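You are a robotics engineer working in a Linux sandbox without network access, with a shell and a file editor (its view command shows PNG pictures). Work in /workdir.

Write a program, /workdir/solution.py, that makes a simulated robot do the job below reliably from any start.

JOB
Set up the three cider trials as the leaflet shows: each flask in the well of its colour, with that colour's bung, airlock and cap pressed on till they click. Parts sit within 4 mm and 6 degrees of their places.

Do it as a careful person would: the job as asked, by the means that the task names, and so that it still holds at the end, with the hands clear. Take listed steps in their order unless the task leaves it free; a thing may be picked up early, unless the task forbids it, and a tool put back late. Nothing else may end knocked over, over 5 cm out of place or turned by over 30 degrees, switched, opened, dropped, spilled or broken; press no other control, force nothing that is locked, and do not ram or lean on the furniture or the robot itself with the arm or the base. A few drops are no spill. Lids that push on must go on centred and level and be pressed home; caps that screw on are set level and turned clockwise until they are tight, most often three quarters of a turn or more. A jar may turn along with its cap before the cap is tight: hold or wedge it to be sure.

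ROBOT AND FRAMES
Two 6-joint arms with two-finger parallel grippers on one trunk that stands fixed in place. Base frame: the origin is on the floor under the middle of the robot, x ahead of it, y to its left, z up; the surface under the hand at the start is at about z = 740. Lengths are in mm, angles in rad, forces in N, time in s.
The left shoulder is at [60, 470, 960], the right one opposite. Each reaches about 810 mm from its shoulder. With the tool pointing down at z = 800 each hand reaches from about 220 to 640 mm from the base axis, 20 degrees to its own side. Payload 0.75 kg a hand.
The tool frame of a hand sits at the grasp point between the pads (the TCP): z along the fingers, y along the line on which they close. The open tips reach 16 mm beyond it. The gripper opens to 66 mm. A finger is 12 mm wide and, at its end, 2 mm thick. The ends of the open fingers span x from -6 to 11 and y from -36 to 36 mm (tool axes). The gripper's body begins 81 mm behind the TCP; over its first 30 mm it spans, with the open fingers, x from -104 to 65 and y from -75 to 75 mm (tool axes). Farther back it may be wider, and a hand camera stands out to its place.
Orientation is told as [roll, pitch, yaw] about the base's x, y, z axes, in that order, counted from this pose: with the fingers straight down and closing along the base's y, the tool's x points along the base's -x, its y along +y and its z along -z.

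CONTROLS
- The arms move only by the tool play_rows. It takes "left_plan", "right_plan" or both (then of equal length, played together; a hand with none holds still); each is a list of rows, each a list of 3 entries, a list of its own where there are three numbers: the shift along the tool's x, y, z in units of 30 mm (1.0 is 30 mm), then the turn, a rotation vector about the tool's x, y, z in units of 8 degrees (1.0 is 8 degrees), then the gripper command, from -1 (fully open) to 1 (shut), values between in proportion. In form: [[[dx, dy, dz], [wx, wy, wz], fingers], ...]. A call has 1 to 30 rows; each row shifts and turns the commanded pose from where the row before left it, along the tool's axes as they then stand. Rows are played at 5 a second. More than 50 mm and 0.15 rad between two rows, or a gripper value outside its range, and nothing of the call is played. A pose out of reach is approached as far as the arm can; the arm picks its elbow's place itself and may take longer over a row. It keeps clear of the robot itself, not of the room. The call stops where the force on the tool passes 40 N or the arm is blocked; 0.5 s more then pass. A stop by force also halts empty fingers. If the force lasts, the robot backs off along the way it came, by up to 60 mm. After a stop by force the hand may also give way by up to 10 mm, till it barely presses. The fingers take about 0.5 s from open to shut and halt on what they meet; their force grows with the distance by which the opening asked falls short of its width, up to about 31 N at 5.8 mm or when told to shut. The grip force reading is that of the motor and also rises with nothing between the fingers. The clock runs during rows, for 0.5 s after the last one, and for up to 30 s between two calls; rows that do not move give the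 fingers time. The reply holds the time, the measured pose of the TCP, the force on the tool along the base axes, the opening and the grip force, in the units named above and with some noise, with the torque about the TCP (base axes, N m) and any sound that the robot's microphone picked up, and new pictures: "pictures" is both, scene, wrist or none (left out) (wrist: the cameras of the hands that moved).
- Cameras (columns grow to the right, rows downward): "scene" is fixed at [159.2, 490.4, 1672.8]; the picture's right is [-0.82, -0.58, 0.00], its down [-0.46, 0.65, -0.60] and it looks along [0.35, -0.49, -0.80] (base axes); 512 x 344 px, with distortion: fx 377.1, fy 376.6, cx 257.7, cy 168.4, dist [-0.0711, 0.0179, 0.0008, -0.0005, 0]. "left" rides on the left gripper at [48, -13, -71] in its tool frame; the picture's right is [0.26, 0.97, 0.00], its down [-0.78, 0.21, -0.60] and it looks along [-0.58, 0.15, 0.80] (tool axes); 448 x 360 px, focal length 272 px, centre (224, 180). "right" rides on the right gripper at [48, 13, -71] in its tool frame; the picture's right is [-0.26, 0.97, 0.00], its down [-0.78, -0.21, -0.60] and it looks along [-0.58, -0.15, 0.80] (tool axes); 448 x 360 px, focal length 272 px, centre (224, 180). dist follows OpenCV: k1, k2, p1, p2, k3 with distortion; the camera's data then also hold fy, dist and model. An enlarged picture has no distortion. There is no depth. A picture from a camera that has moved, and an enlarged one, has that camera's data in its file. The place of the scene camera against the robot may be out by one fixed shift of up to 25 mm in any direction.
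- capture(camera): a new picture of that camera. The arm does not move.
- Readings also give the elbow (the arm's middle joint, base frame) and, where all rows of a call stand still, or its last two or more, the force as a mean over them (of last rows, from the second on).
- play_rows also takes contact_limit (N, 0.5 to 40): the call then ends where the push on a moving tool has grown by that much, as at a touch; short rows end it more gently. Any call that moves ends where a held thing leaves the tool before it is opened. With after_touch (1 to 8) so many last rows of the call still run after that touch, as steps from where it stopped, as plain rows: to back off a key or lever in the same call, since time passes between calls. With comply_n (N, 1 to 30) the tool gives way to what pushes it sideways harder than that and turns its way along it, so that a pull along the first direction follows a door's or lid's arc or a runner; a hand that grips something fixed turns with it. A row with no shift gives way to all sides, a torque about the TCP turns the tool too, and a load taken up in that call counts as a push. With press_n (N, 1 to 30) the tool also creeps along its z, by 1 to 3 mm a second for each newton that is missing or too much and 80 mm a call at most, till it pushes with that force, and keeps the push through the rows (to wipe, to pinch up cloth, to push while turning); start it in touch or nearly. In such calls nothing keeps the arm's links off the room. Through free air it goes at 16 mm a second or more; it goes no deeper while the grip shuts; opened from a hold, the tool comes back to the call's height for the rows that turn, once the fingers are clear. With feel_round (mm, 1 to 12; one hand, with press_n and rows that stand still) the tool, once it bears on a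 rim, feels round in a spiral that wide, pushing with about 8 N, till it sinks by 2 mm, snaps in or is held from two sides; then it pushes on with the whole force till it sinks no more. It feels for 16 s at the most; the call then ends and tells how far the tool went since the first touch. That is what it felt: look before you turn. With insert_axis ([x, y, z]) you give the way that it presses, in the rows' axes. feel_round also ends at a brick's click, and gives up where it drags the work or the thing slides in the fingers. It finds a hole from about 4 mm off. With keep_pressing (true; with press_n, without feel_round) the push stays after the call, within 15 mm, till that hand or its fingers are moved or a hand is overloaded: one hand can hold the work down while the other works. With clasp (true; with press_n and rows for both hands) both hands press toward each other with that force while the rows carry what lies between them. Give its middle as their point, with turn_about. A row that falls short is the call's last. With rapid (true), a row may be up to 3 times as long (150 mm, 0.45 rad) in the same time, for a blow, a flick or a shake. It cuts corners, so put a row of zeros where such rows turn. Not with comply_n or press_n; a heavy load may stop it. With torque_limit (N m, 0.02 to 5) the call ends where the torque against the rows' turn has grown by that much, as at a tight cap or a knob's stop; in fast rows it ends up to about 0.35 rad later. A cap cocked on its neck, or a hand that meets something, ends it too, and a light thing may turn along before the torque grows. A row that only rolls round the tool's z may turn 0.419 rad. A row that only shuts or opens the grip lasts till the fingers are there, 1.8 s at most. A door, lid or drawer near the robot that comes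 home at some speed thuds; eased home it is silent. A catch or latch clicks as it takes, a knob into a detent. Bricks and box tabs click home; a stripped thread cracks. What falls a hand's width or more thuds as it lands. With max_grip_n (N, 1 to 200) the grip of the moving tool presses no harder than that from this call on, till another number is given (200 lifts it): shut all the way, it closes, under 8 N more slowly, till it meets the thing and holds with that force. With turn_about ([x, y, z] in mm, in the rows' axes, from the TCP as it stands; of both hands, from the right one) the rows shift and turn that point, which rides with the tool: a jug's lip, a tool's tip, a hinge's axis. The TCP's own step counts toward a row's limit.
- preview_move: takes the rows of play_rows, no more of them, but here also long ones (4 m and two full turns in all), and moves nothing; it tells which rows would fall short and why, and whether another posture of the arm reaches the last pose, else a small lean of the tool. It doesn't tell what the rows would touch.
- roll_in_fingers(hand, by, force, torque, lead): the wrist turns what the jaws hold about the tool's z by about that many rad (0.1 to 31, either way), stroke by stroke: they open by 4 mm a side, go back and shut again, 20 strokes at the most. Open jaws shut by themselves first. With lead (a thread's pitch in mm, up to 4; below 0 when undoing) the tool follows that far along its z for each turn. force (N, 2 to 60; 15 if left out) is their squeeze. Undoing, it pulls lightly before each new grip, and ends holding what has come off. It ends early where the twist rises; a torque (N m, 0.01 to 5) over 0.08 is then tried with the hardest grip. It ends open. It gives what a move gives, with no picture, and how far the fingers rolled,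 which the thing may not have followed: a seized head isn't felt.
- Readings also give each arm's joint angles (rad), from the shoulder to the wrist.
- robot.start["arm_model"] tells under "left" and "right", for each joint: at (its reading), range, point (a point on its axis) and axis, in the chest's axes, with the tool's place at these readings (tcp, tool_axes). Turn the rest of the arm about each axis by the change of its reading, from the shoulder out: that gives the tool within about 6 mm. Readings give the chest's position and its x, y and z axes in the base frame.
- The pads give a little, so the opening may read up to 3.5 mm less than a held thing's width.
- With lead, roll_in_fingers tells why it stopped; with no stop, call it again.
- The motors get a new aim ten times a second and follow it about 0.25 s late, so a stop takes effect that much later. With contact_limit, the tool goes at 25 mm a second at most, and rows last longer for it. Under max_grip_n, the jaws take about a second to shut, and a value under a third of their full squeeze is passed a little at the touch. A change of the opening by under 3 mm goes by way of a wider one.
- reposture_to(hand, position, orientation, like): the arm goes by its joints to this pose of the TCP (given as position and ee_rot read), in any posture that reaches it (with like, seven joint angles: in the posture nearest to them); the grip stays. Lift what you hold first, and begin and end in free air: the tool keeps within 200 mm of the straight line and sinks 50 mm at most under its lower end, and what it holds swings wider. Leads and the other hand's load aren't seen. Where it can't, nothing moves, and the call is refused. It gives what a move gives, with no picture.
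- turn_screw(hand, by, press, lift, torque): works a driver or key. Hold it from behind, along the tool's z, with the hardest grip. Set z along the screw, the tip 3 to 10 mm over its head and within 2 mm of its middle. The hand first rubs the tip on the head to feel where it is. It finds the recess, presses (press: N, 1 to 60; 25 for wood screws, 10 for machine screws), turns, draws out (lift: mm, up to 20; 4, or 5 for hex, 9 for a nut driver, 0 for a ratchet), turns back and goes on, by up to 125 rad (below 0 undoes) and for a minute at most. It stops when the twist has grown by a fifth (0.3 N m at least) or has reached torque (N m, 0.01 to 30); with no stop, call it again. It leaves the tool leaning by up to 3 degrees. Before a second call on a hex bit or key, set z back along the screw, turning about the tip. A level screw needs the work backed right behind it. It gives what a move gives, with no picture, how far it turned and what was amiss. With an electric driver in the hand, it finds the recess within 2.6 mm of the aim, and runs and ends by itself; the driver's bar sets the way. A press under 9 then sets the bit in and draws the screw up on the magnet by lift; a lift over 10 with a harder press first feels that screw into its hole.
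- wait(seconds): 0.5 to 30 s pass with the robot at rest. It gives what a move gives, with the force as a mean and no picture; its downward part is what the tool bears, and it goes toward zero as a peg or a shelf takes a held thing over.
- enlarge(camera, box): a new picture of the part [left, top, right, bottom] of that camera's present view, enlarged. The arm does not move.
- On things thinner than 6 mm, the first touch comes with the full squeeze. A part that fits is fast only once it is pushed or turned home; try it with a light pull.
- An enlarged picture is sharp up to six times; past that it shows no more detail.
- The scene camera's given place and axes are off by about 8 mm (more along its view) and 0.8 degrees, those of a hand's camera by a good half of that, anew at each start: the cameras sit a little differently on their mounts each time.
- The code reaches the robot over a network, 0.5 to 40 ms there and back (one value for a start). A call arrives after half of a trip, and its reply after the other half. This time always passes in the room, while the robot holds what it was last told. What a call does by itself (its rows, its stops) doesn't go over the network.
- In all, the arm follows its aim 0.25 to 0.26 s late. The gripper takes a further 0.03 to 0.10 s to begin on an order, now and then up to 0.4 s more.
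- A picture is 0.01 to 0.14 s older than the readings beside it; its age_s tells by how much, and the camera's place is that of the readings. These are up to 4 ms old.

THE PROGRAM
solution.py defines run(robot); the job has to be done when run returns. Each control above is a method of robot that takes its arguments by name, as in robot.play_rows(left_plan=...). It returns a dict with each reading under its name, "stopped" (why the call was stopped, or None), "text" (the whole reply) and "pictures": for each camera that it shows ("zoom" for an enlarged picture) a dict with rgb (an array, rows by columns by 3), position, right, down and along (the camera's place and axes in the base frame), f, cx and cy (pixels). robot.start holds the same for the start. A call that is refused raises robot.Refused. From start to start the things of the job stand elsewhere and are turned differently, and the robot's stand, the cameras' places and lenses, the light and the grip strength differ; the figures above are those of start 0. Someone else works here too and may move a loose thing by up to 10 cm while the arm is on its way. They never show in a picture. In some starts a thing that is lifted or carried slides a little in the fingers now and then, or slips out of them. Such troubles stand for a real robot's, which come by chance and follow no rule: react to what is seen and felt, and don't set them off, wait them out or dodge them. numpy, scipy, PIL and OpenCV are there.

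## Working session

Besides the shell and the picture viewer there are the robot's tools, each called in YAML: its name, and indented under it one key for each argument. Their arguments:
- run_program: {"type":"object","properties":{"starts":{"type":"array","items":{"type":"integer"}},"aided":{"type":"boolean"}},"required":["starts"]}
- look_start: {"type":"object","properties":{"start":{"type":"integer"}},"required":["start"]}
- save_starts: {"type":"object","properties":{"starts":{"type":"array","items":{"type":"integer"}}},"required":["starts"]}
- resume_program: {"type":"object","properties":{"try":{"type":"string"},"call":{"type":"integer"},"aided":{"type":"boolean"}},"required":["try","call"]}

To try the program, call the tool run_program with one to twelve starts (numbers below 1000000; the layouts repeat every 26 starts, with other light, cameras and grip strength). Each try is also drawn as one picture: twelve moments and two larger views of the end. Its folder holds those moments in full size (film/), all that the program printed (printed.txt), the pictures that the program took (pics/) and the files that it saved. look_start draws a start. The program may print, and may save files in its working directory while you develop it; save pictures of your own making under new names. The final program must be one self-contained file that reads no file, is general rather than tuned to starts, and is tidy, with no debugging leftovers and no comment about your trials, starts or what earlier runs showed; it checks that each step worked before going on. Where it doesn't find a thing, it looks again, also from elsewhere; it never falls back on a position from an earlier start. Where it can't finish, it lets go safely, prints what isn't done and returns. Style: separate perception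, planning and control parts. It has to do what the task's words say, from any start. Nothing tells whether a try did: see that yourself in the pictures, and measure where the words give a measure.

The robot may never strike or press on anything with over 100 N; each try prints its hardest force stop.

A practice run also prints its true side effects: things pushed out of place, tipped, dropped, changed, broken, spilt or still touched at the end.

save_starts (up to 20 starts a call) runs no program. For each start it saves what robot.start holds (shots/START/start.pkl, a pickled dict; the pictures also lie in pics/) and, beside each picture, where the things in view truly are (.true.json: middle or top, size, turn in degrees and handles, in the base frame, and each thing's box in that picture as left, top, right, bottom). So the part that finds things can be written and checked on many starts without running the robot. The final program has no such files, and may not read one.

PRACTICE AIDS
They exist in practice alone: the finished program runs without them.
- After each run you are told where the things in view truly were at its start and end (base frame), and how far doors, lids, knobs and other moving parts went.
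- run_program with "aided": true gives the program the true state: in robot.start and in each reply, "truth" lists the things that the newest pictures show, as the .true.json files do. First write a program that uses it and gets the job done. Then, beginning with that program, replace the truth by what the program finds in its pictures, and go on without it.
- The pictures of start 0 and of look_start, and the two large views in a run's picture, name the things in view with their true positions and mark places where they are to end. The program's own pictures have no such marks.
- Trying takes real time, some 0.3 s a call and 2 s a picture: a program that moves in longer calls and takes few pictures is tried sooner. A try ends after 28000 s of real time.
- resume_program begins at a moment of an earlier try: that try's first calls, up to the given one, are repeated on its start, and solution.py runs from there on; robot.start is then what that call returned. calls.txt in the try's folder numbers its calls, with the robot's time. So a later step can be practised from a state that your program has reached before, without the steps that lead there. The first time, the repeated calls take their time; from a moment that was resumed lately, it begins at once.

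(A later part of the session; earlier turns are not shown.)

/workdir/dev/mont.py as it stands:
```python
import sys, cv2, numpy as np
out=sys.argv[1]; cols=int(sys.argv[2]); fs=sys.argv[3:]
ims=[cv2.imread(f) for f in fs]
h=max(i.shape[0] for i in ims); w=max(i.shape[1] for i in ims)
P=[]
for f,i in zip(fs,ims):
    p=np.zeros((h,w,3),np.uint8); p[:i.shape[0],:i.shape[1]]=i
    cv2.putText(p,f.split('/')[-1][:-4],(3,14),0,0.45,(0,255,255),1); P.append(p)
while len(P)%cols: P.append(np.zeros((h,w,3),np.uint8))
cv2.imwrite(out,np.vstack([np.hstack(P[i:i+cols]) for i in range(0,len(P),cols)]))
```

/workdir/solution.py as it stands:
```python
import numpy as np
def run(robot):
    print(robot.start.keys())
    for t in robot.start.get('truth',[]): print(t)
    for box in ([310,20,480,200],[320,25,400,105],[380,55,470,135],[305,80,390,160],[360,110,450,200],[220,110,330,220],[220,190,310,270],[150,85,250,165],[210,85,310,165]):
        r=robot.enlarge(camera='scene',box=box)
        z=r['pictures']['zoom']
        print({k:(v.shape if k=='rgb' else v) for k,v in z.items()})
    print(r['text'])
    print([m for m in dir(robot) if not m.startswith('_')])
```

View /workdir/dev/a.png

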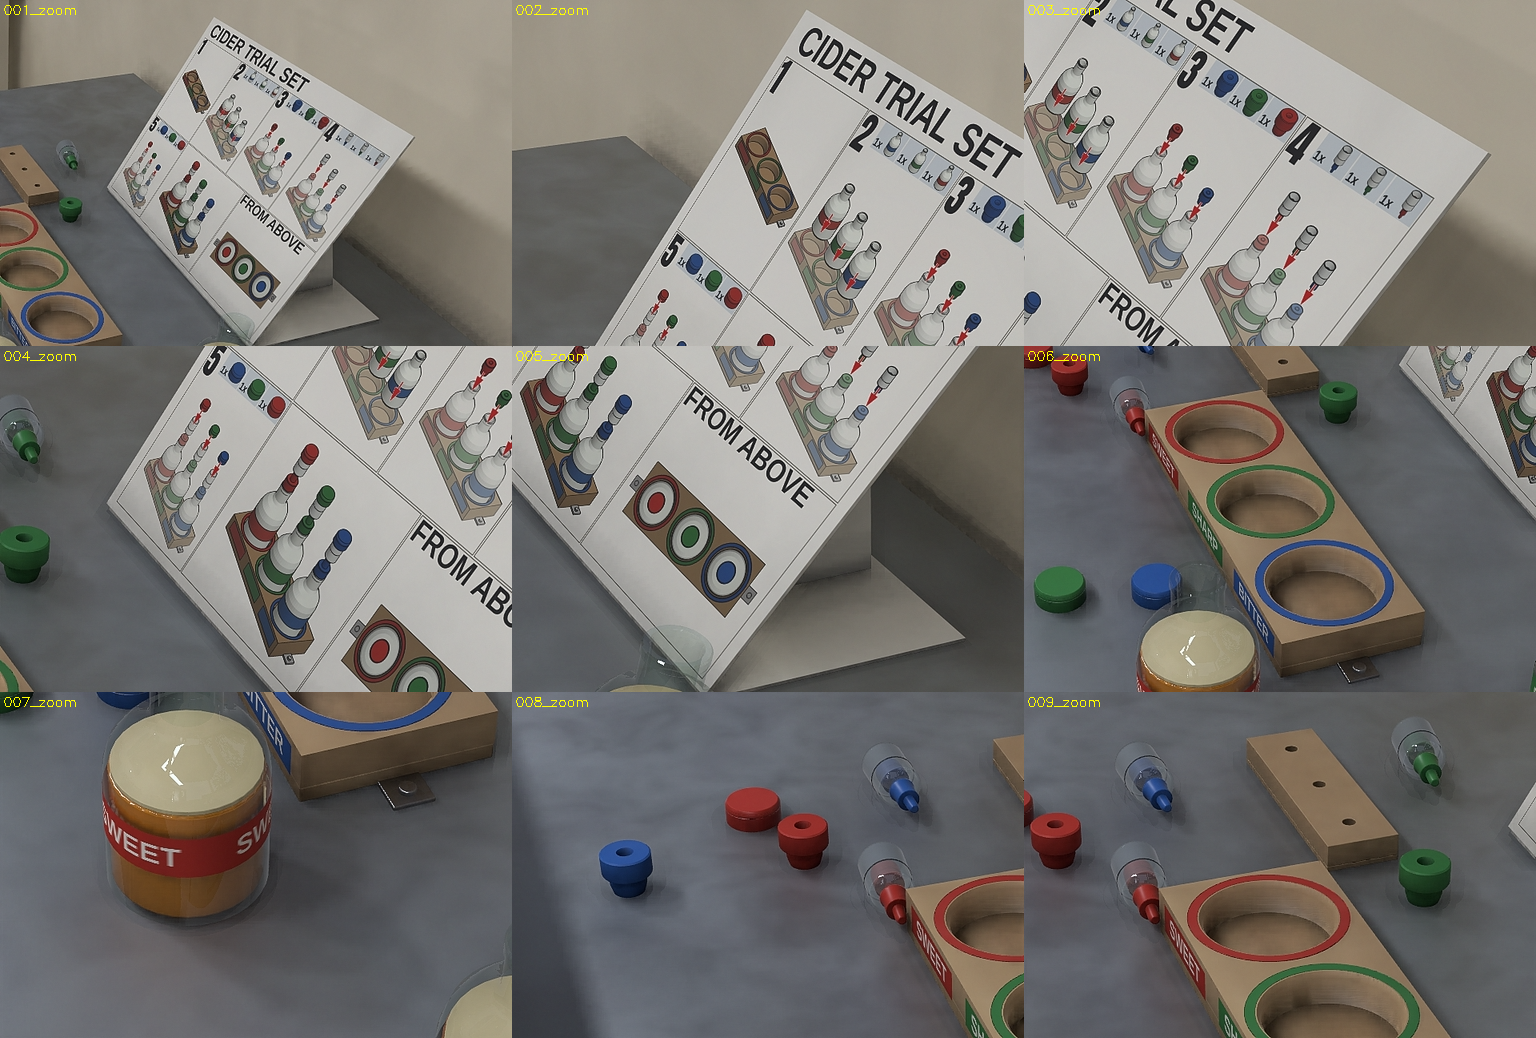

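View /workdir/runs/004_start14/film.png

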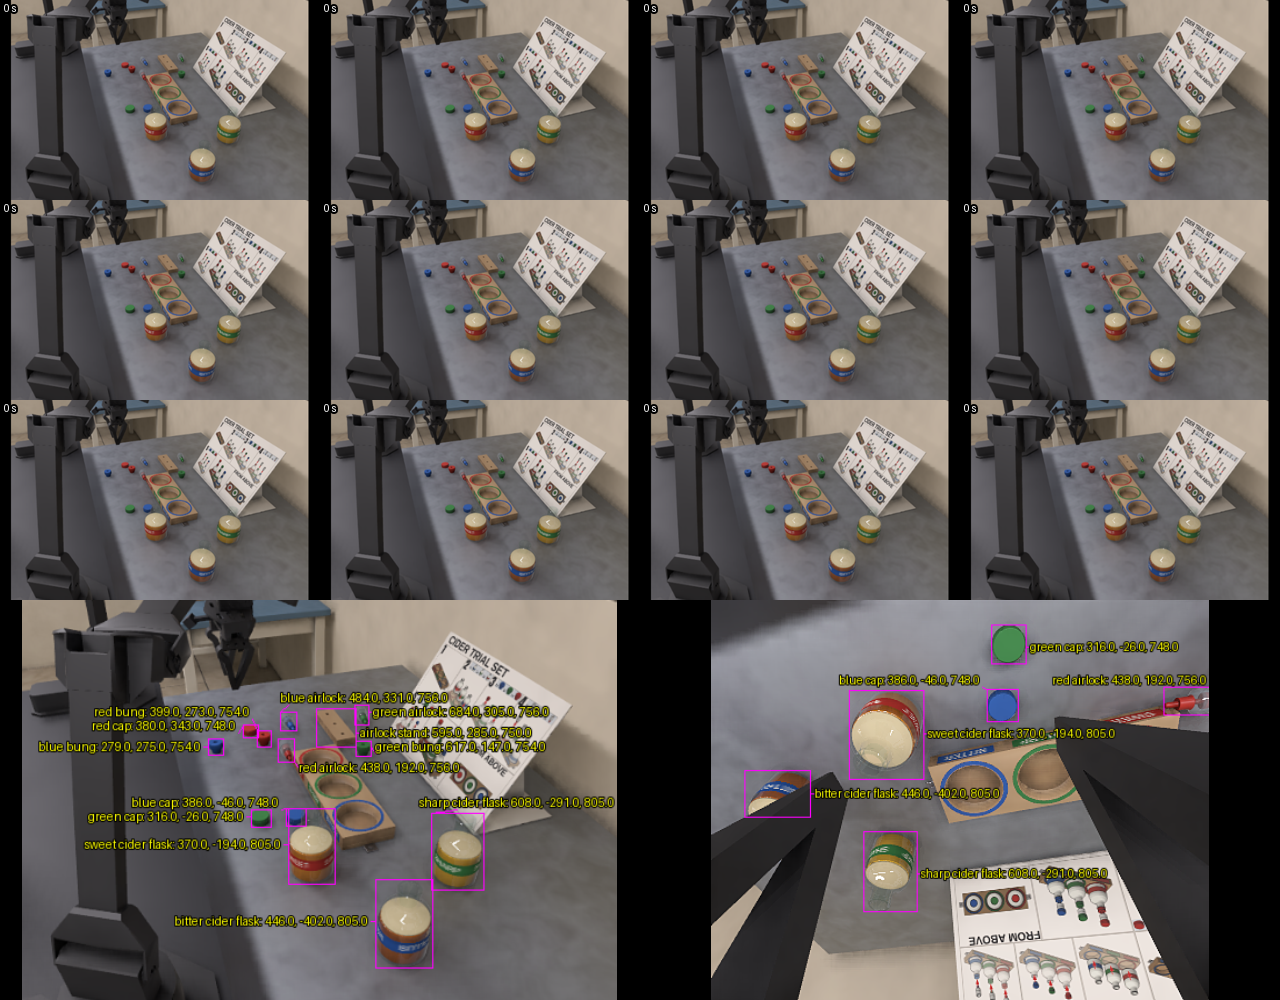

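```bash
cd /workdir; cat > dev/base.py <<'EOF'
import numpy as np, pickle, cv2
from scipy.spatial.transform import Rotation as Rot
R0=np.diag([-1.,1,-1])
SH={'left':np.array([60,470,960.]),'right':np.array([60,-470,960.])}
def rot_of(e): return Rot.from_euler('xyz',e).as_matrix()@R0
def eul_of(R): return Rot.from_matrix(R@R0).as_euler('xyz')
def lean(az,tilt,roll=0.):
    "tool leaning towards azimuth az by tilt (deg), rolled about its z"
    return Rot.from_euler('z',az,degrees=True).as_matrix()@Rot.from_euler('y',-tilt,degrees=True).as_matrix()@R0@Rot.from_euler('z',roll,degrees=True).as_matrix()
def azim(h,p): d=np.array(p)-SH[h]; return np.degrees(np.arctan2(d[1],d[0]))
class Bot:
    def __init__(s,robot):
        s.r=robot; s.last=dict(robot.start); s.grip={'left':-1.,'right':-1.}; s.log=[('start',{},robot.start)]
    def call(s,name,**k):
        r=getattr(s.r,name)(**k); s.last.update(r); s.log.append((name,k,r)); return r
    def pose(s,h): return np.array(s.last[h+'_position']),rot_of(s.last[h+'_ee_rot'])
    def rows(s,h,p,R,step=30.,ang=0.12,extra=0):
        p0,Ra=s.pose(h); w=Rot.from_matrix(Ra.T@R).as_rotvec(); d=np.array(p)-p0
        n=int(max(1,np.ceil(np.linalg.norm(d)/step),np.ceil(np.linalg.norm(w)/ang)))
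        out=[]
        for i in range(n):
            Ri=Ra@Rot.from_rotvec(w*i/n).as_matrix()
            out.append([(Ri.T@d/n/30).tolist(),(w/n/np.radians(8)).tolist(),s.grip[h]])
        return out+[[[0,0,0],[0,0,0],s.grip[h]]]*extra
    def move(s,h,p,R,pictures='none',step=30.,extra=0,**k):
        rows=s.rows(h,p,R,step,extra=extra)
        while rows:
            r=s.call('play_rows',**{h+'_plan':rows[:30]},pictures=pictures if len(rows)<=30 else 'none',**k); rows=rows[30:]
            if r['stopped']: break
        p1,R1=s.pose(h)
        print(len(s.log)-1,h,'goal',np.round(p,1),'err',np.round(p1-p,1),np.round(np.degrees(Rot.from_matrix(R1@R.T).as_rotvec()),1),'F',r.get(h+'_force'),r['stopped'] or '')
        return r
    def fingers(s,h,g,**k):
        s.grip[h]=g
        r=s.call('play_rows',**{h+'_plan':[[[0,0,0],[0,0,0],g]]},**{'pictures':'none',**k})
        print(len(s.log)-1,h,'fingers',g,r[h+'_opening'],r[h+'_gripper_force'],r['stopped'] or ''); return r
    def save(s): pickle.dump(s.log,open('log.pkl','wb'))
def truth(r): return {t['name']:t for t in r.get('truth',[])}
EOF
cat > dev/e1.py <<'EOF'
def run(robot):
    b=Bot(robot)
    try: go(b)
    finally: b.save()
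def go(b):
    for i in range(2):
        r=b.call('play_rows',left_plan=[[[0,0,0],[0,0,0],-1]]*3,pictures='none'); print(r['text'])
    b.move('right',[330,-400,1080],lean(10,0))
    rng=np.random.default_rng(0)
    tgt=np.array([500,60,760.])
    cam_p=np.array([48,-13,-71.]); cam_a=np.array([-0.58,0.15,0.80])
    for az,tilt,roll,dist in [(-40,0,0,330),(-40,0,0,260),(-40,0,45,300),(-40,0,90,300),(-40,20,120,300),(-40,30,160,300),(-40,20,90,260),(-40,10,0,300),(0,10,0,300),(0,20,0,330),(30,10,0,330),(-40,0,-45,300),(-40,0,-90,300),(-40,15,-130,300),(-40,30,-165,280),(-40,15,-90,350),(-70,15,0,330),(-40,25,0,350),(-40,-15,0,300),(-40,0,0,330)]:
        R=lean(az,tilt,roll); p=tgt-R@cam_a*dist-R@cam_p
        p[2]=max(p[2],915)
        w=p-R[:,2]*200-SH['left']; ex=np.linalg.norm(w)-580
        if ex>0: p[:2]-=w[:2]/np.linalg.norm(w[:2])*ex*1.1
        r=b.move('left',p,R,pictures='wrist',extra=2)
        print(r['left_joint angles'])
    print(r['text'])
    for k in range(3): b.move('left',p,R,extra=1)
    for d in ([1,0,0],[1,0,0],[1,0,0],[2,0,0],[-1,0,0],[-1,0,0],[-2,0,0],[-2,0,0],[0,0,2],[0,0,2],[0,0,2],[0,0,-2],[0,0,-2],[0,0,-2],[0,2,0],[0,2,0],[0,-2,0],[0,-2,0]):
        p0,R1=b.pose('left'); b.move('left',p0+d,R1)
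    b.call('capture',camera='scene')
EOF
cat dev/base.py dev/e1.py > solution.py
```

```text
(no output)
```

run_program:
  starts: [0]
  aided: true

```text
start 0: the program ran to its end; ended at 68 s after 45 calls; force stops 0; side effects: none; picture: runs/005_start0/film.png
truly, at the start (base frame, mm): sweet cider flask middle [560.0, -334.0, 805.0], turned -138.0 degrees; sharp cider flask middle [594.0, -478.0, 805.0], turned -139.0 degrees; bitter cider flask middle [342.0, -168.0, 805.0], turned 104.0 degrees; red bung middle [450.0, 134.0, 754.0], turned 35.0 degrees; red airlock middle [630.0, -28.0, 756.0], turned -24.0 degrees; red cap middle [445.0, 226.0, 748.0], turned -126.0 degrees; green bung middle [520.0, 319.0, 754.0], turned 145.0 degrees; green airlock middle [531.0, 203.0, 756.0], turned 92.0 degrees; green cap middle [608.0, 412.0, 748.0], turned 125.0 degrees; blue bung middle [436.0, -121.0, 754.0], turned -50.0 degrees; blue airlock middle [313.0, 217.0, 756.0], turned 124.0 degrees; blue cap middle [659.0, 92.0, 748.0], turned 81.0 degrees; airlock stand middle [645.0, 235.0, 750.0], turned -90.0 degrees
truly, at the end (base frame, mm): sweet cider flask middle [560.0, -334.0, 805.0], turned -138.0 degrees; sharp cider flask middle [594.0, -478.0, 805.0], turned -139.0 degrees; bitter cider flask middle [342.0, -168.0, 805.0], turned 104.0 degrees; red bung middle [450.0, 134.0, 754.0], turned 35.0 degrees; red airlock middle [630.0, -28.0, 756.0], turned -24.0 degrees; red cap middle [445.0, 226.0, 748.0], turned -126.0 degrees; green bung middle [520.0, 319.0, 754.0], turned 145.0 degrees; green airlock middle [531.0, 203.0, 756.0], turned 92.0 degrees; green cap middle [608.0, 412.0, 748.0], turned 125.0 degrees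; blue bung middle [436.0, -121.0, 754.0], turned -50.0 degrees; blue airlock middle [313.0, 217.0, 756.0], turned 124.0 degrees; blue cap middle [659.0, 92.0, 748.0], turned 81.0 degrees; airlock stand middle [645.0, 235.0, 750.0], turned -90.0 degrees
ning: 65.7
left_gripper_force: 0.1
left_joint angles: [0.836, 0.401, 0.0, 1.396, 0.005, 1.356, 0.134]
left_elbow: [175.2, 342.2, 1212.9]
right_position: [329.0, -401.6, 1079.3]
right_ee_rot: [0.012, 0.004, 0.173]
right_force: [0.3, -0.1, 0.9]
right_mean force: [0.25, 0.13, 0.2]
right_moment: [-0.01, -0.01, -0.01]
right_opening: 65.9
right_gripper_force: 0.1
right_joint angles: [0.241, -0.267, 0.0, 1.791, 0.012, 1.62, 0.066]
right_elbow: [37.6, -475.7, 1264.5]
left joints allow a turn about the tool's z of: [3.142, -2.793]
chest position: [-0.1, -0.1, 960.0]
chest axes: [[1.0, 0.0, 0.0], [0.0, 1.0, 0.0], [0.0, 0.0, 1.0]]
24 left goal [366.7 124.2 953. ] err [-0.4  1.6 -3.1] [0.3 0.4 0. ] F [0.9, -1.0, -1.3] 
25 left goal [366.7 124.2 953. ] err [-0.4  1.3 -0.5] [0.1 0.1 0. ] F [0.5, -0.9, -1.2] 
26 left goal [366.7 124.2 953. ] err [0.2 0.1 1.7] [-0.1 -0.1  0. ] F [0.5, 0.6, -1.5] 
27 left goal [367.9 124.3 954.7] err [-0.8 -0.3  0.5] [-0.1  0.  -0. ] F [-0.9, 0.3, -1.4] 
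28 left goal [368.1 124.  955.2] err [-1.1 -0.3  0.5] [-0.1 -0.1 -0. ] F [-1.3, 1.0, -2.2] 
29 left goal [368.  123.7 955.7] err [ 0.3 -0.9  2. ] [-0.2 -0.3  0. ] F [-1.7, 1.9, -1.8] 
30 left goal [370.3 122.8 957.7] err [-1.3 -1.   1.8] [-0.1 -0.1 -0. ] F [-1.8, 1.1, -1.4] 
31 left goal [368.  121.8 959.5] err [ 1.1 -0.1  0.5] [0. 0. 0.] F [-2.5, 1.5, -1.4] 
32 left goal [368.1 121.7 960. ] err [ 1.  -0.5 -0.1] [-0.1 -0.1 -0. ] F [0.1, -0.5, 0.3] 
33 left goal [367.1 121.2 959.9] err [ 1.8  0.6 -1.1] [0.1 0.1 0. ] F [2.4, -3.3, 0.4] 
34 left goal [366.9 121.8 958.8] err [ 0.5  1.1 -2.4] [0.2 0.2 0. ] F [3.0, -3.5, 0.3] 
35 left goal [367.4 122.9 958.4] err [-0.2 -0.1 -2. ] [0. 0. 0.] F [1.3, -1.7, -0.1] 
36 left goal [367.2 122.8 958.4] err [-0.8  0.7 -1.5] [0.3 0.2 0. ] F [2.2, -1.2, -1.5] 
37 left goal [366.4 123.5 958.9] err [-0.6  0.5 -1. ] [0.2 0.2 0. ] F [-0.1, 0.2, -1.4] 
38 left goal [365.8 124.  955.9] err [ 0.1 -0.2  2.2] [-0.1 -0.1 -0. ] F [1.7, -1.2, 0.4] 
39 left goal [365.9 123.8 956.1] err [ 0.9 -1.2  2.1] [-0.3 -0.2 -0. ] F [2.5, -2.2, 1.2] 
40 left goal [366.8 122.6 956.2] err [ 0.6 -0.5  2.2] [-0.1 -0.3  0. ] F [1.1, -2.7, 0.1] 
41 left goal [367.4 124.1 958.4] err [-0.5 -1.7 -1. ] [0.1 0.1 0. ] F [2.1, -3.2, 1.5] 
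42 left goal [366.9 124.4 957.4] err [-1.  -0.7 -1.9] [ 0.1  0.2 -0. ] F [2.2, -4.0, 0.6] 
43 left goal [365.9 121.7 955.5] err [-0.1  2.1  0. ] [0. 0. 0.] F [2.2, -1.2, -1.3] 
44 left goal [365.8 121.8 955.5] err [0.1 2.  0.9] [0. 0. 0.] F [-0.6, 0.7, -1.4]
```

```bash
cd /workdir; d=$(ls -d runs/* | tail -1); ls $d; cat $d/printed.txt | cut -c1-220; python3 dev/mont.py dev/a.png 4 $(ls $d/pics/*left.png | head -12)
```

```text
calls.txt
film
film.png
log.pkl
pics
printed.txt
solution.py
clock: 1.1
left_position: [317.5, 156.5, 1039.0]
left_ee_rot: [0.014, 0.012, -0.004]
left_force: [-0.4, -0.4, -0.6]
left_mean force: [0.25, -0.55, 0.55]
left_moment: [-0.04, -0.04, -0.01]
left_opening: 65.7
left_gripper_force: 0.1
left_joint angles: [0.883, 0.169, 0.0, 1.424, 0.002, 1.566, 0.88]
left_elbow: [129.4, 388.3, 1247.5]
right_position: [327.2, -132.0, 1011.7]
right_ee_rot: [-0.014, 0.012, 0.004]
right_force: [0.8, 1.8, 0.5]
right_mean force: [0.87, 1.16, 0.48]
right_moment: [-0.04, 0.0, 0.01]
right_opening: 65.9
right_gripper_force: 0.0
right_joint angles: [0.901, 0.264, 0.0, 1.384, 0.002, 1.513, 0.897]
right_elbow: [144.1, -362.2, 1233.8]
left joints allow a turn about the tool's z of: [3.84, -2.094]
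chest position: [-0.1, -0.1, 960.0]
chest axes: [[1.0, 0.0, 0.0], [0.0, 1.0, 0.0], [0.0, 0.0, 1.0]]
clock: 2.3
left_position: [317.5, 156.5, 1039.0]
left_ee_rot: [0.014, 0.012, -0.004]
left_force: [0.3, 0.8, 0.0]
left_mean force: [0.15, -0.03, 0.03]
left_moment: [-0.03, -0.02, 0.02]
left_opening: 65.7
left_gripper_force: 0.0
left_joint angles: [0.883, 0.169, 0.0, 1.424, 0.002, 1.567, 0.88]
left_elbow: [129.4, 388.3, 1247.5]
right_position: [327.2, -132.1, 1011.7]
right_ee_rot: [-0.014, 0.012, 0.004]
right_force: [1.9, 1.0, 0.5]
right_mean force: [0.42, 1.44, 0.52]
right_moment: [-0.01, 0.01, -0.01]
right_opening: 65.9
right_gripper_force: 0.0
right_joint angles: [0.901, 0.264, 0.0, 1.384, 0.002, 1.513, 0.897]
right_elbow: [144.1, -362.2, 1233.8]
left joints allow a turn about the tool's z of: [3.84, -2.094]
chest position: [-0.1, -0.1, 960.0]
chest axes: [[1.0, 0.0, 0.0], [0.0, 1.0, 0.0], [0.0, 0.0, 1.0]]
3 right goal [ 330 -400 1080] err [ 1.8  0.1 -0.3] [ 0.5  0.2 -0.2] F [2.5, 1.1, 0.8] 
4 left goal [366.7 124.2 953. ] err [-2.6  1.9  0.7] [0.3 0.3 0. ] F [-3.5, 3.1, 0.3] 
[0.846, 0.382, 0.0, 1.398, 0.002, 1.368, 0.147]
5 left goal [404.5 106.2 915. ] err [-0.4  0.4  0.1] [-0.2 -0.1 -0.1] F [-4.1, 3.0, -0.6] 
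[0.812, 0.552, 0.0, 1.253, 0.002, 1.333, 0.112]
6 left goal [457.1 182.7 929. ] err [  1.2  -2.3 -10.8] [0.5 1.  0.4] F [1.5, -1.0, -0.8] 
[0.628, 0.538, 0.0, 1.267, 0.002, 1.358, -0.85]
7 left goal [536.9 188.7 929. ] err [-0.2 -0.9 12. ] [-0.7 -0.6 -0.1] F [-4.1, 1.6, 0.0] 
[0.534, 0.766, 0.0, 0.785, 0.003, 1.574, -1.738]
8 left goal [561.5 171.7 930.9] err [  0.7  -2.1 -12.7] [ 0.6  1.1 -0.2] F [5.1, -3.0, -0.7] 
[0.518, 0.642, 0.0, 1.121, 0.072, 1.058, -2.304]
9 left goal [553.6 110.5 960.1] err [ 1.7  5.  -0.9] [-0.  -0.2  0.8] F [4.2, -1.8, -1.0] 
[0.609, 0.572, 0.0, 1.157, 0.047, 0.885, -2.89]
10 left goal [511.5 184.6 915. ] err [-0.3 -2.9  2.7] [ 0.2 -0.4 -1.2] F [3.1, -1.8, 0.2] 
[0.55, 0.45, 0.0, 1.457, 0.065, 0.885, -1.775]
11 left goal [361.9 134.1 915. ] err [2.7 0.5 2.5] [-0.1 -0.6  0.7] F [3.2, -3.1, 0.0] 
[0.848, 0.284, 0.0, 1.689, -0.04, 0.99, 0.18]
12 left goal [346.6  28.  915. ] err [-1.8  0.6  5.7] [-0.  -0.5 -0.3] F [-2.3, 4.6, 0.4] 
[1.058, 0.572, 0.0, 1.208, -0.164, 1.274, 1.094]
13 left goal [299.2  23.5 915. ] err [-0.4 -0.9 -8.9] [ 0.6  0.4 -0.2] F [1.3, -4.1, -1.4] 
[1.206, 0.508, 0.0, 1.398, -0.354, 1.143, 1.332]
14 left goal [340.3  -6.4 925.2] err [-1.   1.6 10.8] [-0.8 -0.3 -0.2] F [-3.2, 5.8, -1.6] 
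[1.101, 0.752, 0.0, 0.836, -0.173, 1.546, 1.627]
15 left goal [377.3  17.1 929. ] err [ 0.5 -0.3  0.4] [-0.3 -0.1  1. ] F [-2.8, 5.0, -0.7] 
[0.958, 0.777, 0.0, 0.805, 0.002, 1.555, 1.061]
16 left goal [383.1  26.  929. ] err [-0.8 -3.8 -6.3] [ 0.3  0.2 -1.4] F [2.4, -3.0, 1.1] 
[0.948, 0.778, 0.0, 0.824, 0.0, 1.548, 1.794]
17 left goal [451.1  17.7 950.5] err [-1.4  2.5 -9.3] [0.9 1.2 0.4] F [-0.2, 0.3, -1.5] 
[0.869, 0.756, 0.0, 0.822, -0.04, 1.33, 2.452]
18 left goal [518.7  42.3 951.5] err [0.6 0.7 2.9] [-0.3 -0.2 -0.2] F [6.1, -4.6, 0.1] 
[0.757, 0.648, 0.0, 1.047, -0.033, 0.918, 2.948]
19 left goal [376.5 -28.9 972.1] err [3.4 2.8 9.4] [-1.  -1.2  0.9] F [-3.2, 5.4, -1.8] 
[1.031, 0.693, 0.0, 0.808, -0.099, 1.368, 1.927]
20 left goal [401.2 224.6 915. ] err [ 0.1 -4.5 -2.5] [-0.2  0.8 -0.5] F [3.3, -2.7, -0.9] 
[0.552, 0.195, 0.0, 1.852, 0.218, 0.911, -0.798]
21 left goal [299.3 176.8 915. ] err [2.6 1.5 1. ] [ 0.5 -0.7 -0. ] F [1.9, -1.3, -0.3] 
[0.939, -0.045, 0.0, 2.201, -0.213, 0.569, 0.393]
22 left goal [398.4 107.9 955.9] err [-2.4 -1.7  3.9] [-0.1 -0.1  0.1] F [-4.8, 4.6, -0.4] 
[0.813, 0.742, 0.0, 0.791, 0.031, 1.869, 0.12]
23 left goal [366.7 124.2 953. ] err [ 2.2  2.4 -7.8] [ 0.3  0.6 -0.1] F [3.0, -3.5, -0.5] 
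[0.836, 0.401, 0.0, 1.396, 0.005, 1.356, 0.134]
clock: 52.0
left_position: [368.9, 126.6, 945.2]
left_ee_rot: [-0.003, 0.012, -0.7]
left_force: [3.0, -3.5, -0.5]
left_mean force: [2.78, -2.7, 0.33]
left_moment: [0.03, 0.06, -0.01]
left_opening: 65.7
left_gripper_force: 0.1
left_joint angles: [0.836, 0.401, 0.0, 1.396, 0.005, 1.356, 0.134]
left_elbow: [175.2, 342.2, 1212.9]
right_position: [329.0, -401.6, 1079.3]
right_ee_rot: [0.012, 0.004, 0.173]
right_force: [0.3, -0.1, 0.9]
right_mean force: [0.25, 0.13, 0.2]
right_moment: [-0.01, -0.01, -0.01]
right_opening: 65.9
right_gripper_force: 0.1
right_joint angles: [0.241, -0.267, 0.0, 1.791, 0.012, 1.62, 0.066]
right_elbow: [37.6, -475.7, 1264.5]
left joints allow a turn about the tool's z of: [3.142, -2.793]
chest position: [-0.1, -0.1, 960.0]
chest axes: [[1.0, 0.0, 0.0], [0.0, 1.0, 0.0], [0.0, 0.0, 1.0]]
24 left goal [366.7 124.2 953. ] err [-0.4  1.6 -3.1] [0.3 0.4 0. ] F [0.9, -1.0, -1.3] 
25 left goal [366.7 124.2 953. ] err [-0.4  1.3 -0.5] [0.1 0.1 0. ] F [0.5, -0.9, -1.2] 
26 left goal [366.7 124.2 953. ] err [0.2 0.1 1.7] [-0.1 -0.1  0. ] F [0.5, 0.6, -1.5] 
27 left goal [367.9 124.3 954.7] err [-0.8 -0.3  0.5] [-0.1  0.  -0. ] F [-0.9, 0.3, -1.4] 
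28 left goal [368.1 124.  955.2] err [-1.1 -0.3  0.5] [-0.1 -0.1 -0. ] F [-1.3, 1.0, -2.2] 
29 left goal [368.  123.7 955.7] err [ 0.3 -0.9  2. ] [-0.2 -0.3  0. ] F [-1.7, 1.9, -1.8] 
30 left goal [370.3 122.8 957.7] err [-1.3 -1.   1.8] [-0.1 -0.1 -0. ] F [-1.8, 1.1, -1.4] 
31 left goal [368.  121.8 959.5] err [ 1.1 -0.1  0.5] [0. 0. 0.] F [-2.5, 1.5, -1.4] 
32 left goal [368.1 121.7 960. ] err [ 1.  -0.5 -0.1] [-0.1 -0.1 -0. ] F [0.1, -0.5, 0.3] 
33 left goal [367.1 121.2 959.9] err [ 1.8  0.6 -1.1] [0.1 0.1 0. ] F [2.4, -3.3, 0.4] 
34 left goal [366.9 121.8 958.8] err [ 0.5  1.1 -2.4] [0.2 0.2 0. ] F [3.0, -3.5, 0.3] 
35 left goal [367.4 122.9 958.4] err [-0.2 -0.1 -2. ] [0. 0. 0.] F [1.3, -1.7, -0.1] 
36 left goal [367.2 122.8 958.4] err [-0.8  0.7 -1.5] [0.3 0.2 0. ] F [2.2, -1.2, -1.5] 
37 left goal [366.4 123.5 958.9] err [-0.6  0.5 -1. ] [0.2 0.2 0. ] F [-0.1, 0.2, -1.4] 
38 left goal [365.8 124.  955.9] err [ 0.1 -0.2  2.2] [-0.1 -0.1 -0. ] F [1.7, -1.2, 0.4] 
39 left goal [365.9 123.8 956.1] err [ 0.9 -1.2  2.1] [-0.3 -0.2 -0. ] F [2.5, -2.2, 1.2] 
40 left goal [366.8 122.6 956.2] err [ 0.6 -0.5  2.2] [-0.1 -0.3  0. ] F [1.1, -2.7, 0.1] 
41 left goal [367.4 124.1 958.4] err [-0.5 -1.7 -1. ] [0.1 0.1 0. ] F [2.1, -3.2, 1.5] 
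42 left goal [366.9 124.4 957.4] err [-1.  -0.7 -1.9] [ 0.1  0.2 -0. ] F [2.2, -4.0, 0.6] 
43 left goal [365.9 121.7 955.5] err [-0.1  2.1  0. ] [0. 0. 0.] F [2.2, -1.2, -1.3] 
44 left goal [365.8 121.8 955.5] err [0.1 2.  0.9] [0. 0. 0.] F [-0.6, 0.7, -1.4] 
```

View /workdir/dev/a.png

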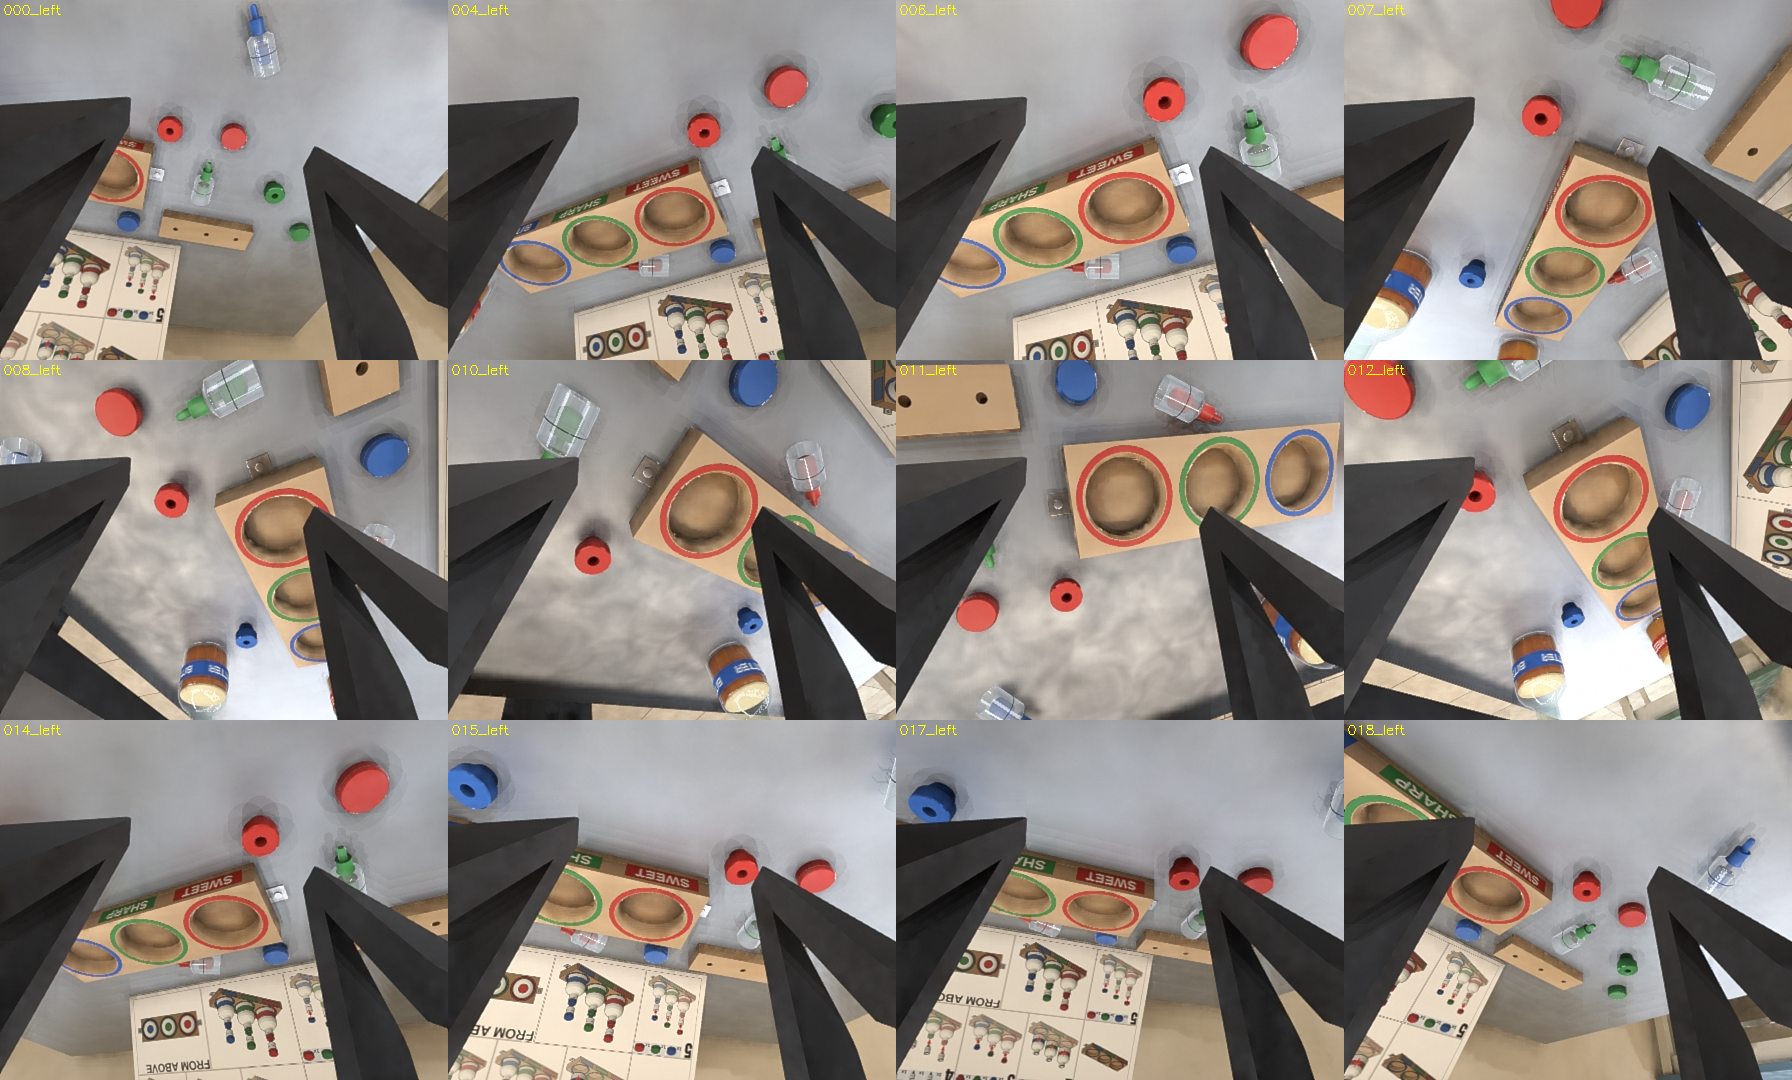

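```bash
cd /workdir; cat >> dev/base.py <<'EOF'
CAMP={'left':np.array([48,-13,-71.]),'right':np.array([48,13,-71.])}
CAMA={'left':np.array([-0.58,0.15,0.80]),'right':np.array([-0.58,-0.15,0.80])}
def proj(pic,P):
    d=np.asarray(P,float)-pic['position']; z=d@pic['along']
    return np.stack([pic['cx']+pic['f']*(d@pic['right'])/z,pic['cy']+pic['f']*(d@pic['down'])/z],-1)
def zoom_at(b,cam,pic,P,half):
    u,v=proj(pic,P); H,W=pic['rgb'].shape[:2]
    box=[int(max(0,u-half)),int(max(0,v-half*.8)),int(min(W,u+half)),int(min(H,v+half*.8))]
    return b.call('enlarge',camera=cam,box=box)
EOF
cat > dev/e2.py <<'EOF'
def run(robot):
    b=Bot(robot)
    try: go(b)
    finally: b.save()
def look(b,h,tgt,R,dist,half,zmin=800):
    tgt=np.array(tgt,float); p=tgt-R@CAMA[h]*dist-R@CAMP[h]; p[2]=max(p[2],zmin)
    b.move(h,[p[0],p[1],max(p[2],880)],R)
    r=b.move(h,p,R,pictures='wrist',extra=2)
    zoom_at(b,h,r['pictures'][h],tgt,half)
def go(b):
    b.move('right',[330,-400,1000],lean(10,0))
    look(b,'left',[520,319,754],lean(-18,30),170,70)
    look(b,'left',[608,412,748],lean(-8,35),170,70)
    look(b,'left',[313,217,756],lean(-56,0,-90),150,110)
    look(b,'left',[313,217,756],lean(-56,10,90),150,110)
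    look(b,'left',[531,203,756],lean(-15,30),170,100)
    b.move('left',[380,200,950],lean(-40,0))
    look(b,'right',[560,-334,815],lean(15,45),260,110,zmin=830)
    b.move('right',[330,-400,1000],lean(10,20))
    look(b,'right',[560,-334,850],lean(15,10),160,110,zmin=910)
    # the other hand's outline
    R=lean(60,54); tgt=np.array([400,130,1050.]); p=tgt-R@CAMA['right']*400-R@CAMP['right']
    b.move('right',p,R)
    for roll in (0,45,-45,90):
        b.move('left',[400,130,950],lean(-20,0,roll))
        b.call('capture',camera='right')
        if roll in (0,90):
            r=b.call('capture',camera='right'); zoom_at(b,'right',r['pictures']['right'],[400,130,1030],110)
    b.move('left',[400,130,950],lean(-20,0,0))
    for g in (-0.5,0,0.5,1,-1):
        b.fingers('left',g,pictures='wrist')
EOF
cat dev/base.py dev/e2.py > solution.py
```

```text
(no output)
```

run_program:
  starts: [0]

```text
start 0: the program ran to its end; ended at 58 s after 43 calls; force stops 0; side effects: none; picture: runs/006_start0/film.png
truly, at the start (base frame, mm): sweet cider flask middle [560.0, -334.0, 805.0], turned -138.0 degrees; sharp cider flask middle [594.0, -478.0, 805.0], turned -139.0 degrees; bitter cider flask middle [342.0, -168.0, 805.0], turned 104.0 degrees; red bung middle [450.0, 134.0, 754.0], turned 35.0 degrees; red airlock middle [630.0, -28.0, 756.0], turned -24.0 degrees; red cap middle [445.0, 226.0, 748.0], turned -126.0 degrees; green bung middle [520.0, 319.0, 754.0], turned 145.0 degrees; green airlock middle [531.0, 203.0, 756.0], turned 92.0 degrees; green cap middle [608.0, 412.0, 748.0], turned 125.0 degrees; blue bung middle [436.0, -121.0, 754.0], turned -50.0 degrees; blue airlock middle [313.0, 217.0, 756.0], turned 124.0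 degrees; blue cap middle [659.0, 92.0, 748.0], turned 81.0 degrees; airlock stand middle [645.0, 235.0, 750.0], turned -90.0 degrees
truly, at the end (base frame, mm): sweet cider flask middle [560.0, -334.0, 805.0], turned -138.0 degrees; sharp cider flask middle [594.0, -478.0, 805.0], turned -139.0 degrees; bitter cider flask middle [342.0, -168.0, 805.0], turned 104.0 degrees; red bung middle [450.0, 134.0, 754.0], turned 35.0 degrees; red airlock middle [630.0, -28.0, 756.0], turned -24.0 degrees; red cap middle [445.0, 226.0, 748.0], turned -126.0 degrees; green bung middle [520.0, 319.0, 754.0], turned 145.0 degrees; green airlock middle [531.0, 203.0, 756.0], turned 92.0 degrees; green cap middle [608.0, 412.0, 748.0], turned 125.0 degrees; blue bung middle [436.0, -121.0, 754.0], turned -50.0 degrees; blue airlock middle [313.0, 217.0, 756.0], turned 124.0 degrees; blue cap middle [659.0, 92.0, 748.0], turned 81.0 degrees; airlock stand middle [645.0, 235.0, 750.0], turned -90.0 degrees; cider trial leaflet middle [807.0, -11.0, 873.0], turned -89.0 degrees
1 right goal [ 330 -400 1000] err [ 0.6  3.9 -0.7] [0.8 0.1 0. ] F [2.5, 1.1, 1.0] 
2 left goal [443.6 330.7 880. ] err [ 1.3 -1.9  4.4] [-0.5 -0.2  0.3] F [0.6, -0.5, 1.6] 
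3 left goal [443.6 330.7 800. ] err [-0.1 -1.7  0.2] [-0.4  0.2 -0.5] F [-0.3, -1.2, 1.1] 
5 left goal [528.3 410.6 880. ] err [ -6.7   2.2 -13.7] [ 0.1  1.9 -0.3] F [0.8, -0.6, -1.7] 
6 left goal [528.3 410.6 800. ] err [ 8.5  2.6 12.1] [-0.2 -1.4  0.8] F [-0.3, 0.1, 1.5] 
8 left goal [286.  187.3 880. ] err [-1.2  6.4 -8.3] [ 1.5  0.2 -0.5] F [-0.1, 0.5, -1.2] 
9 left goal [286.  187.3 805. ] err [ 4.3 -5.9  7. ] [-0.9 -0.8  0.2] F [0.8, 0.5, 1.3] 
11 left goal [335.3 253.6 880. ] err [-22.  -29.9 -34.6] [  3.6  -4.9 -72.8] F [1.1, -2.5, -2.0] 
12 left goal [335.3 253.6 802.6] err [-21.  -28.5  42.6] [  3.3  -5.  -71.8] F [2.0, -2.3, -1.0] 
14 left goal [454.  210.7 880. ] err [-0.6  3.4  0.1] [-0.   0.3  1.1] F [0.1, -0.4, 0.4] 
15 left goal [454.  210.7 800. ] err [ 3.2 -1.5  8.2] [-0.7 -0.7 -0.5] F [0.1, -0.6, 1.4] 
17 left goal [380 200 950] err [ -0.1   3.1 -15.6] [0.9 1.1 1. ] F [-0.6, 0.6, -2.3] 
18 right goal [ 389.5 -352.8  880. ] err [-5.  -6.5 19.2] [-0.9  4.8 -0.9] F [0.5, 1.1, 0.9] 
19 right goal [ 389.5 -352.8  839.2] err [-4.6 -4.5 55.7] [-0.6  4.5 -0.3] F [1.0, 0.7, 0.5] 
21 right goal [ 330 -400 1000] err [-4.7 -0.2 -9.7] [-0.2  1.3  0.2] F [-0.9, 0.6, -1.9] 
22 right goal [ 505.  -337.4  910. ] err [-0.1 -3.3  8.3] [ 0.1 -0.2 -0.8] F [-4.0, -0.5, 0.5] 
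23 right goal [ 505.  -337.4  910. ] err [1.1 0.5 0.3] [-0.2  0.2  0.3] F [-4.0, -1.7, -0.2] 
25 right goal [ 204.5 -114.6 1047.5] err [ 0.1 -2.6 -6.5] [-0.8 -0.8  0.3] F [0.7, 1.7, 0.2] 
26 left goal [400 130 950] err [-2.2  1.9  8.5] [-0.1 -0.4 -0.8] F [-2.7, 3.9, -1.0] 
30 left goal [400 130 950] err [ 0.7 -1.5 -0.3] [-0.2 -0.2  0.9] F [-2.3, 1.7, -0.4] 
32 left goal [400 130 950] err [ 0.  -1.4 -0.9] [ 0.1  0.2 -1. ] F [-1.3, 2.8, -0.6] 
34 left goal [400 130 950] err [ 0.5 -1.3 -4.7] [ 0.2 -0.1  0.7] F [0.6, -1.4, -0.1] 
38 left goal [400 130 950] err [-2.6  0.4 -4.2] [ 0.5  0.7 -1.3] F [0.0, -0.2, -1.4] 
39 left fingers -0.5 49.9 0.1 
40 left fingers 0 33.1 0.1 
41 left fingers 0.5 16.0 0.0 
42 left fingers 1 0.0 24.0 
43 left fingers -1 66.0 0.0
```

```bash
cd /workdir; d=$(ls -d runs/* | tail -1); ls $d/pics/*.png | xargs -n1 basename | tr '\n' ' '; python3 dev/mont.py dev/a.png 3 $(ls $d/pics/*zoom.png)
```

```text
000_left.png 000_right.png 000_scene.png 003_left.png 005_zoom.png 007_left.png 008_zoom.png 011_left.png 012_zoom.png 015_left.png 016_zoom.png 019_left.png 020_zoom.png 024_right.png 025_zoom.png 028_right.png 030_zoom.png 033_right.png 034_right.png 035_zoom.png 038_right.png 040_right.png 043_right.png 044_right.png 045_zoom.png 047_left.png 048_left.png 049_left.png 051_left.png 052_left.png 
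```

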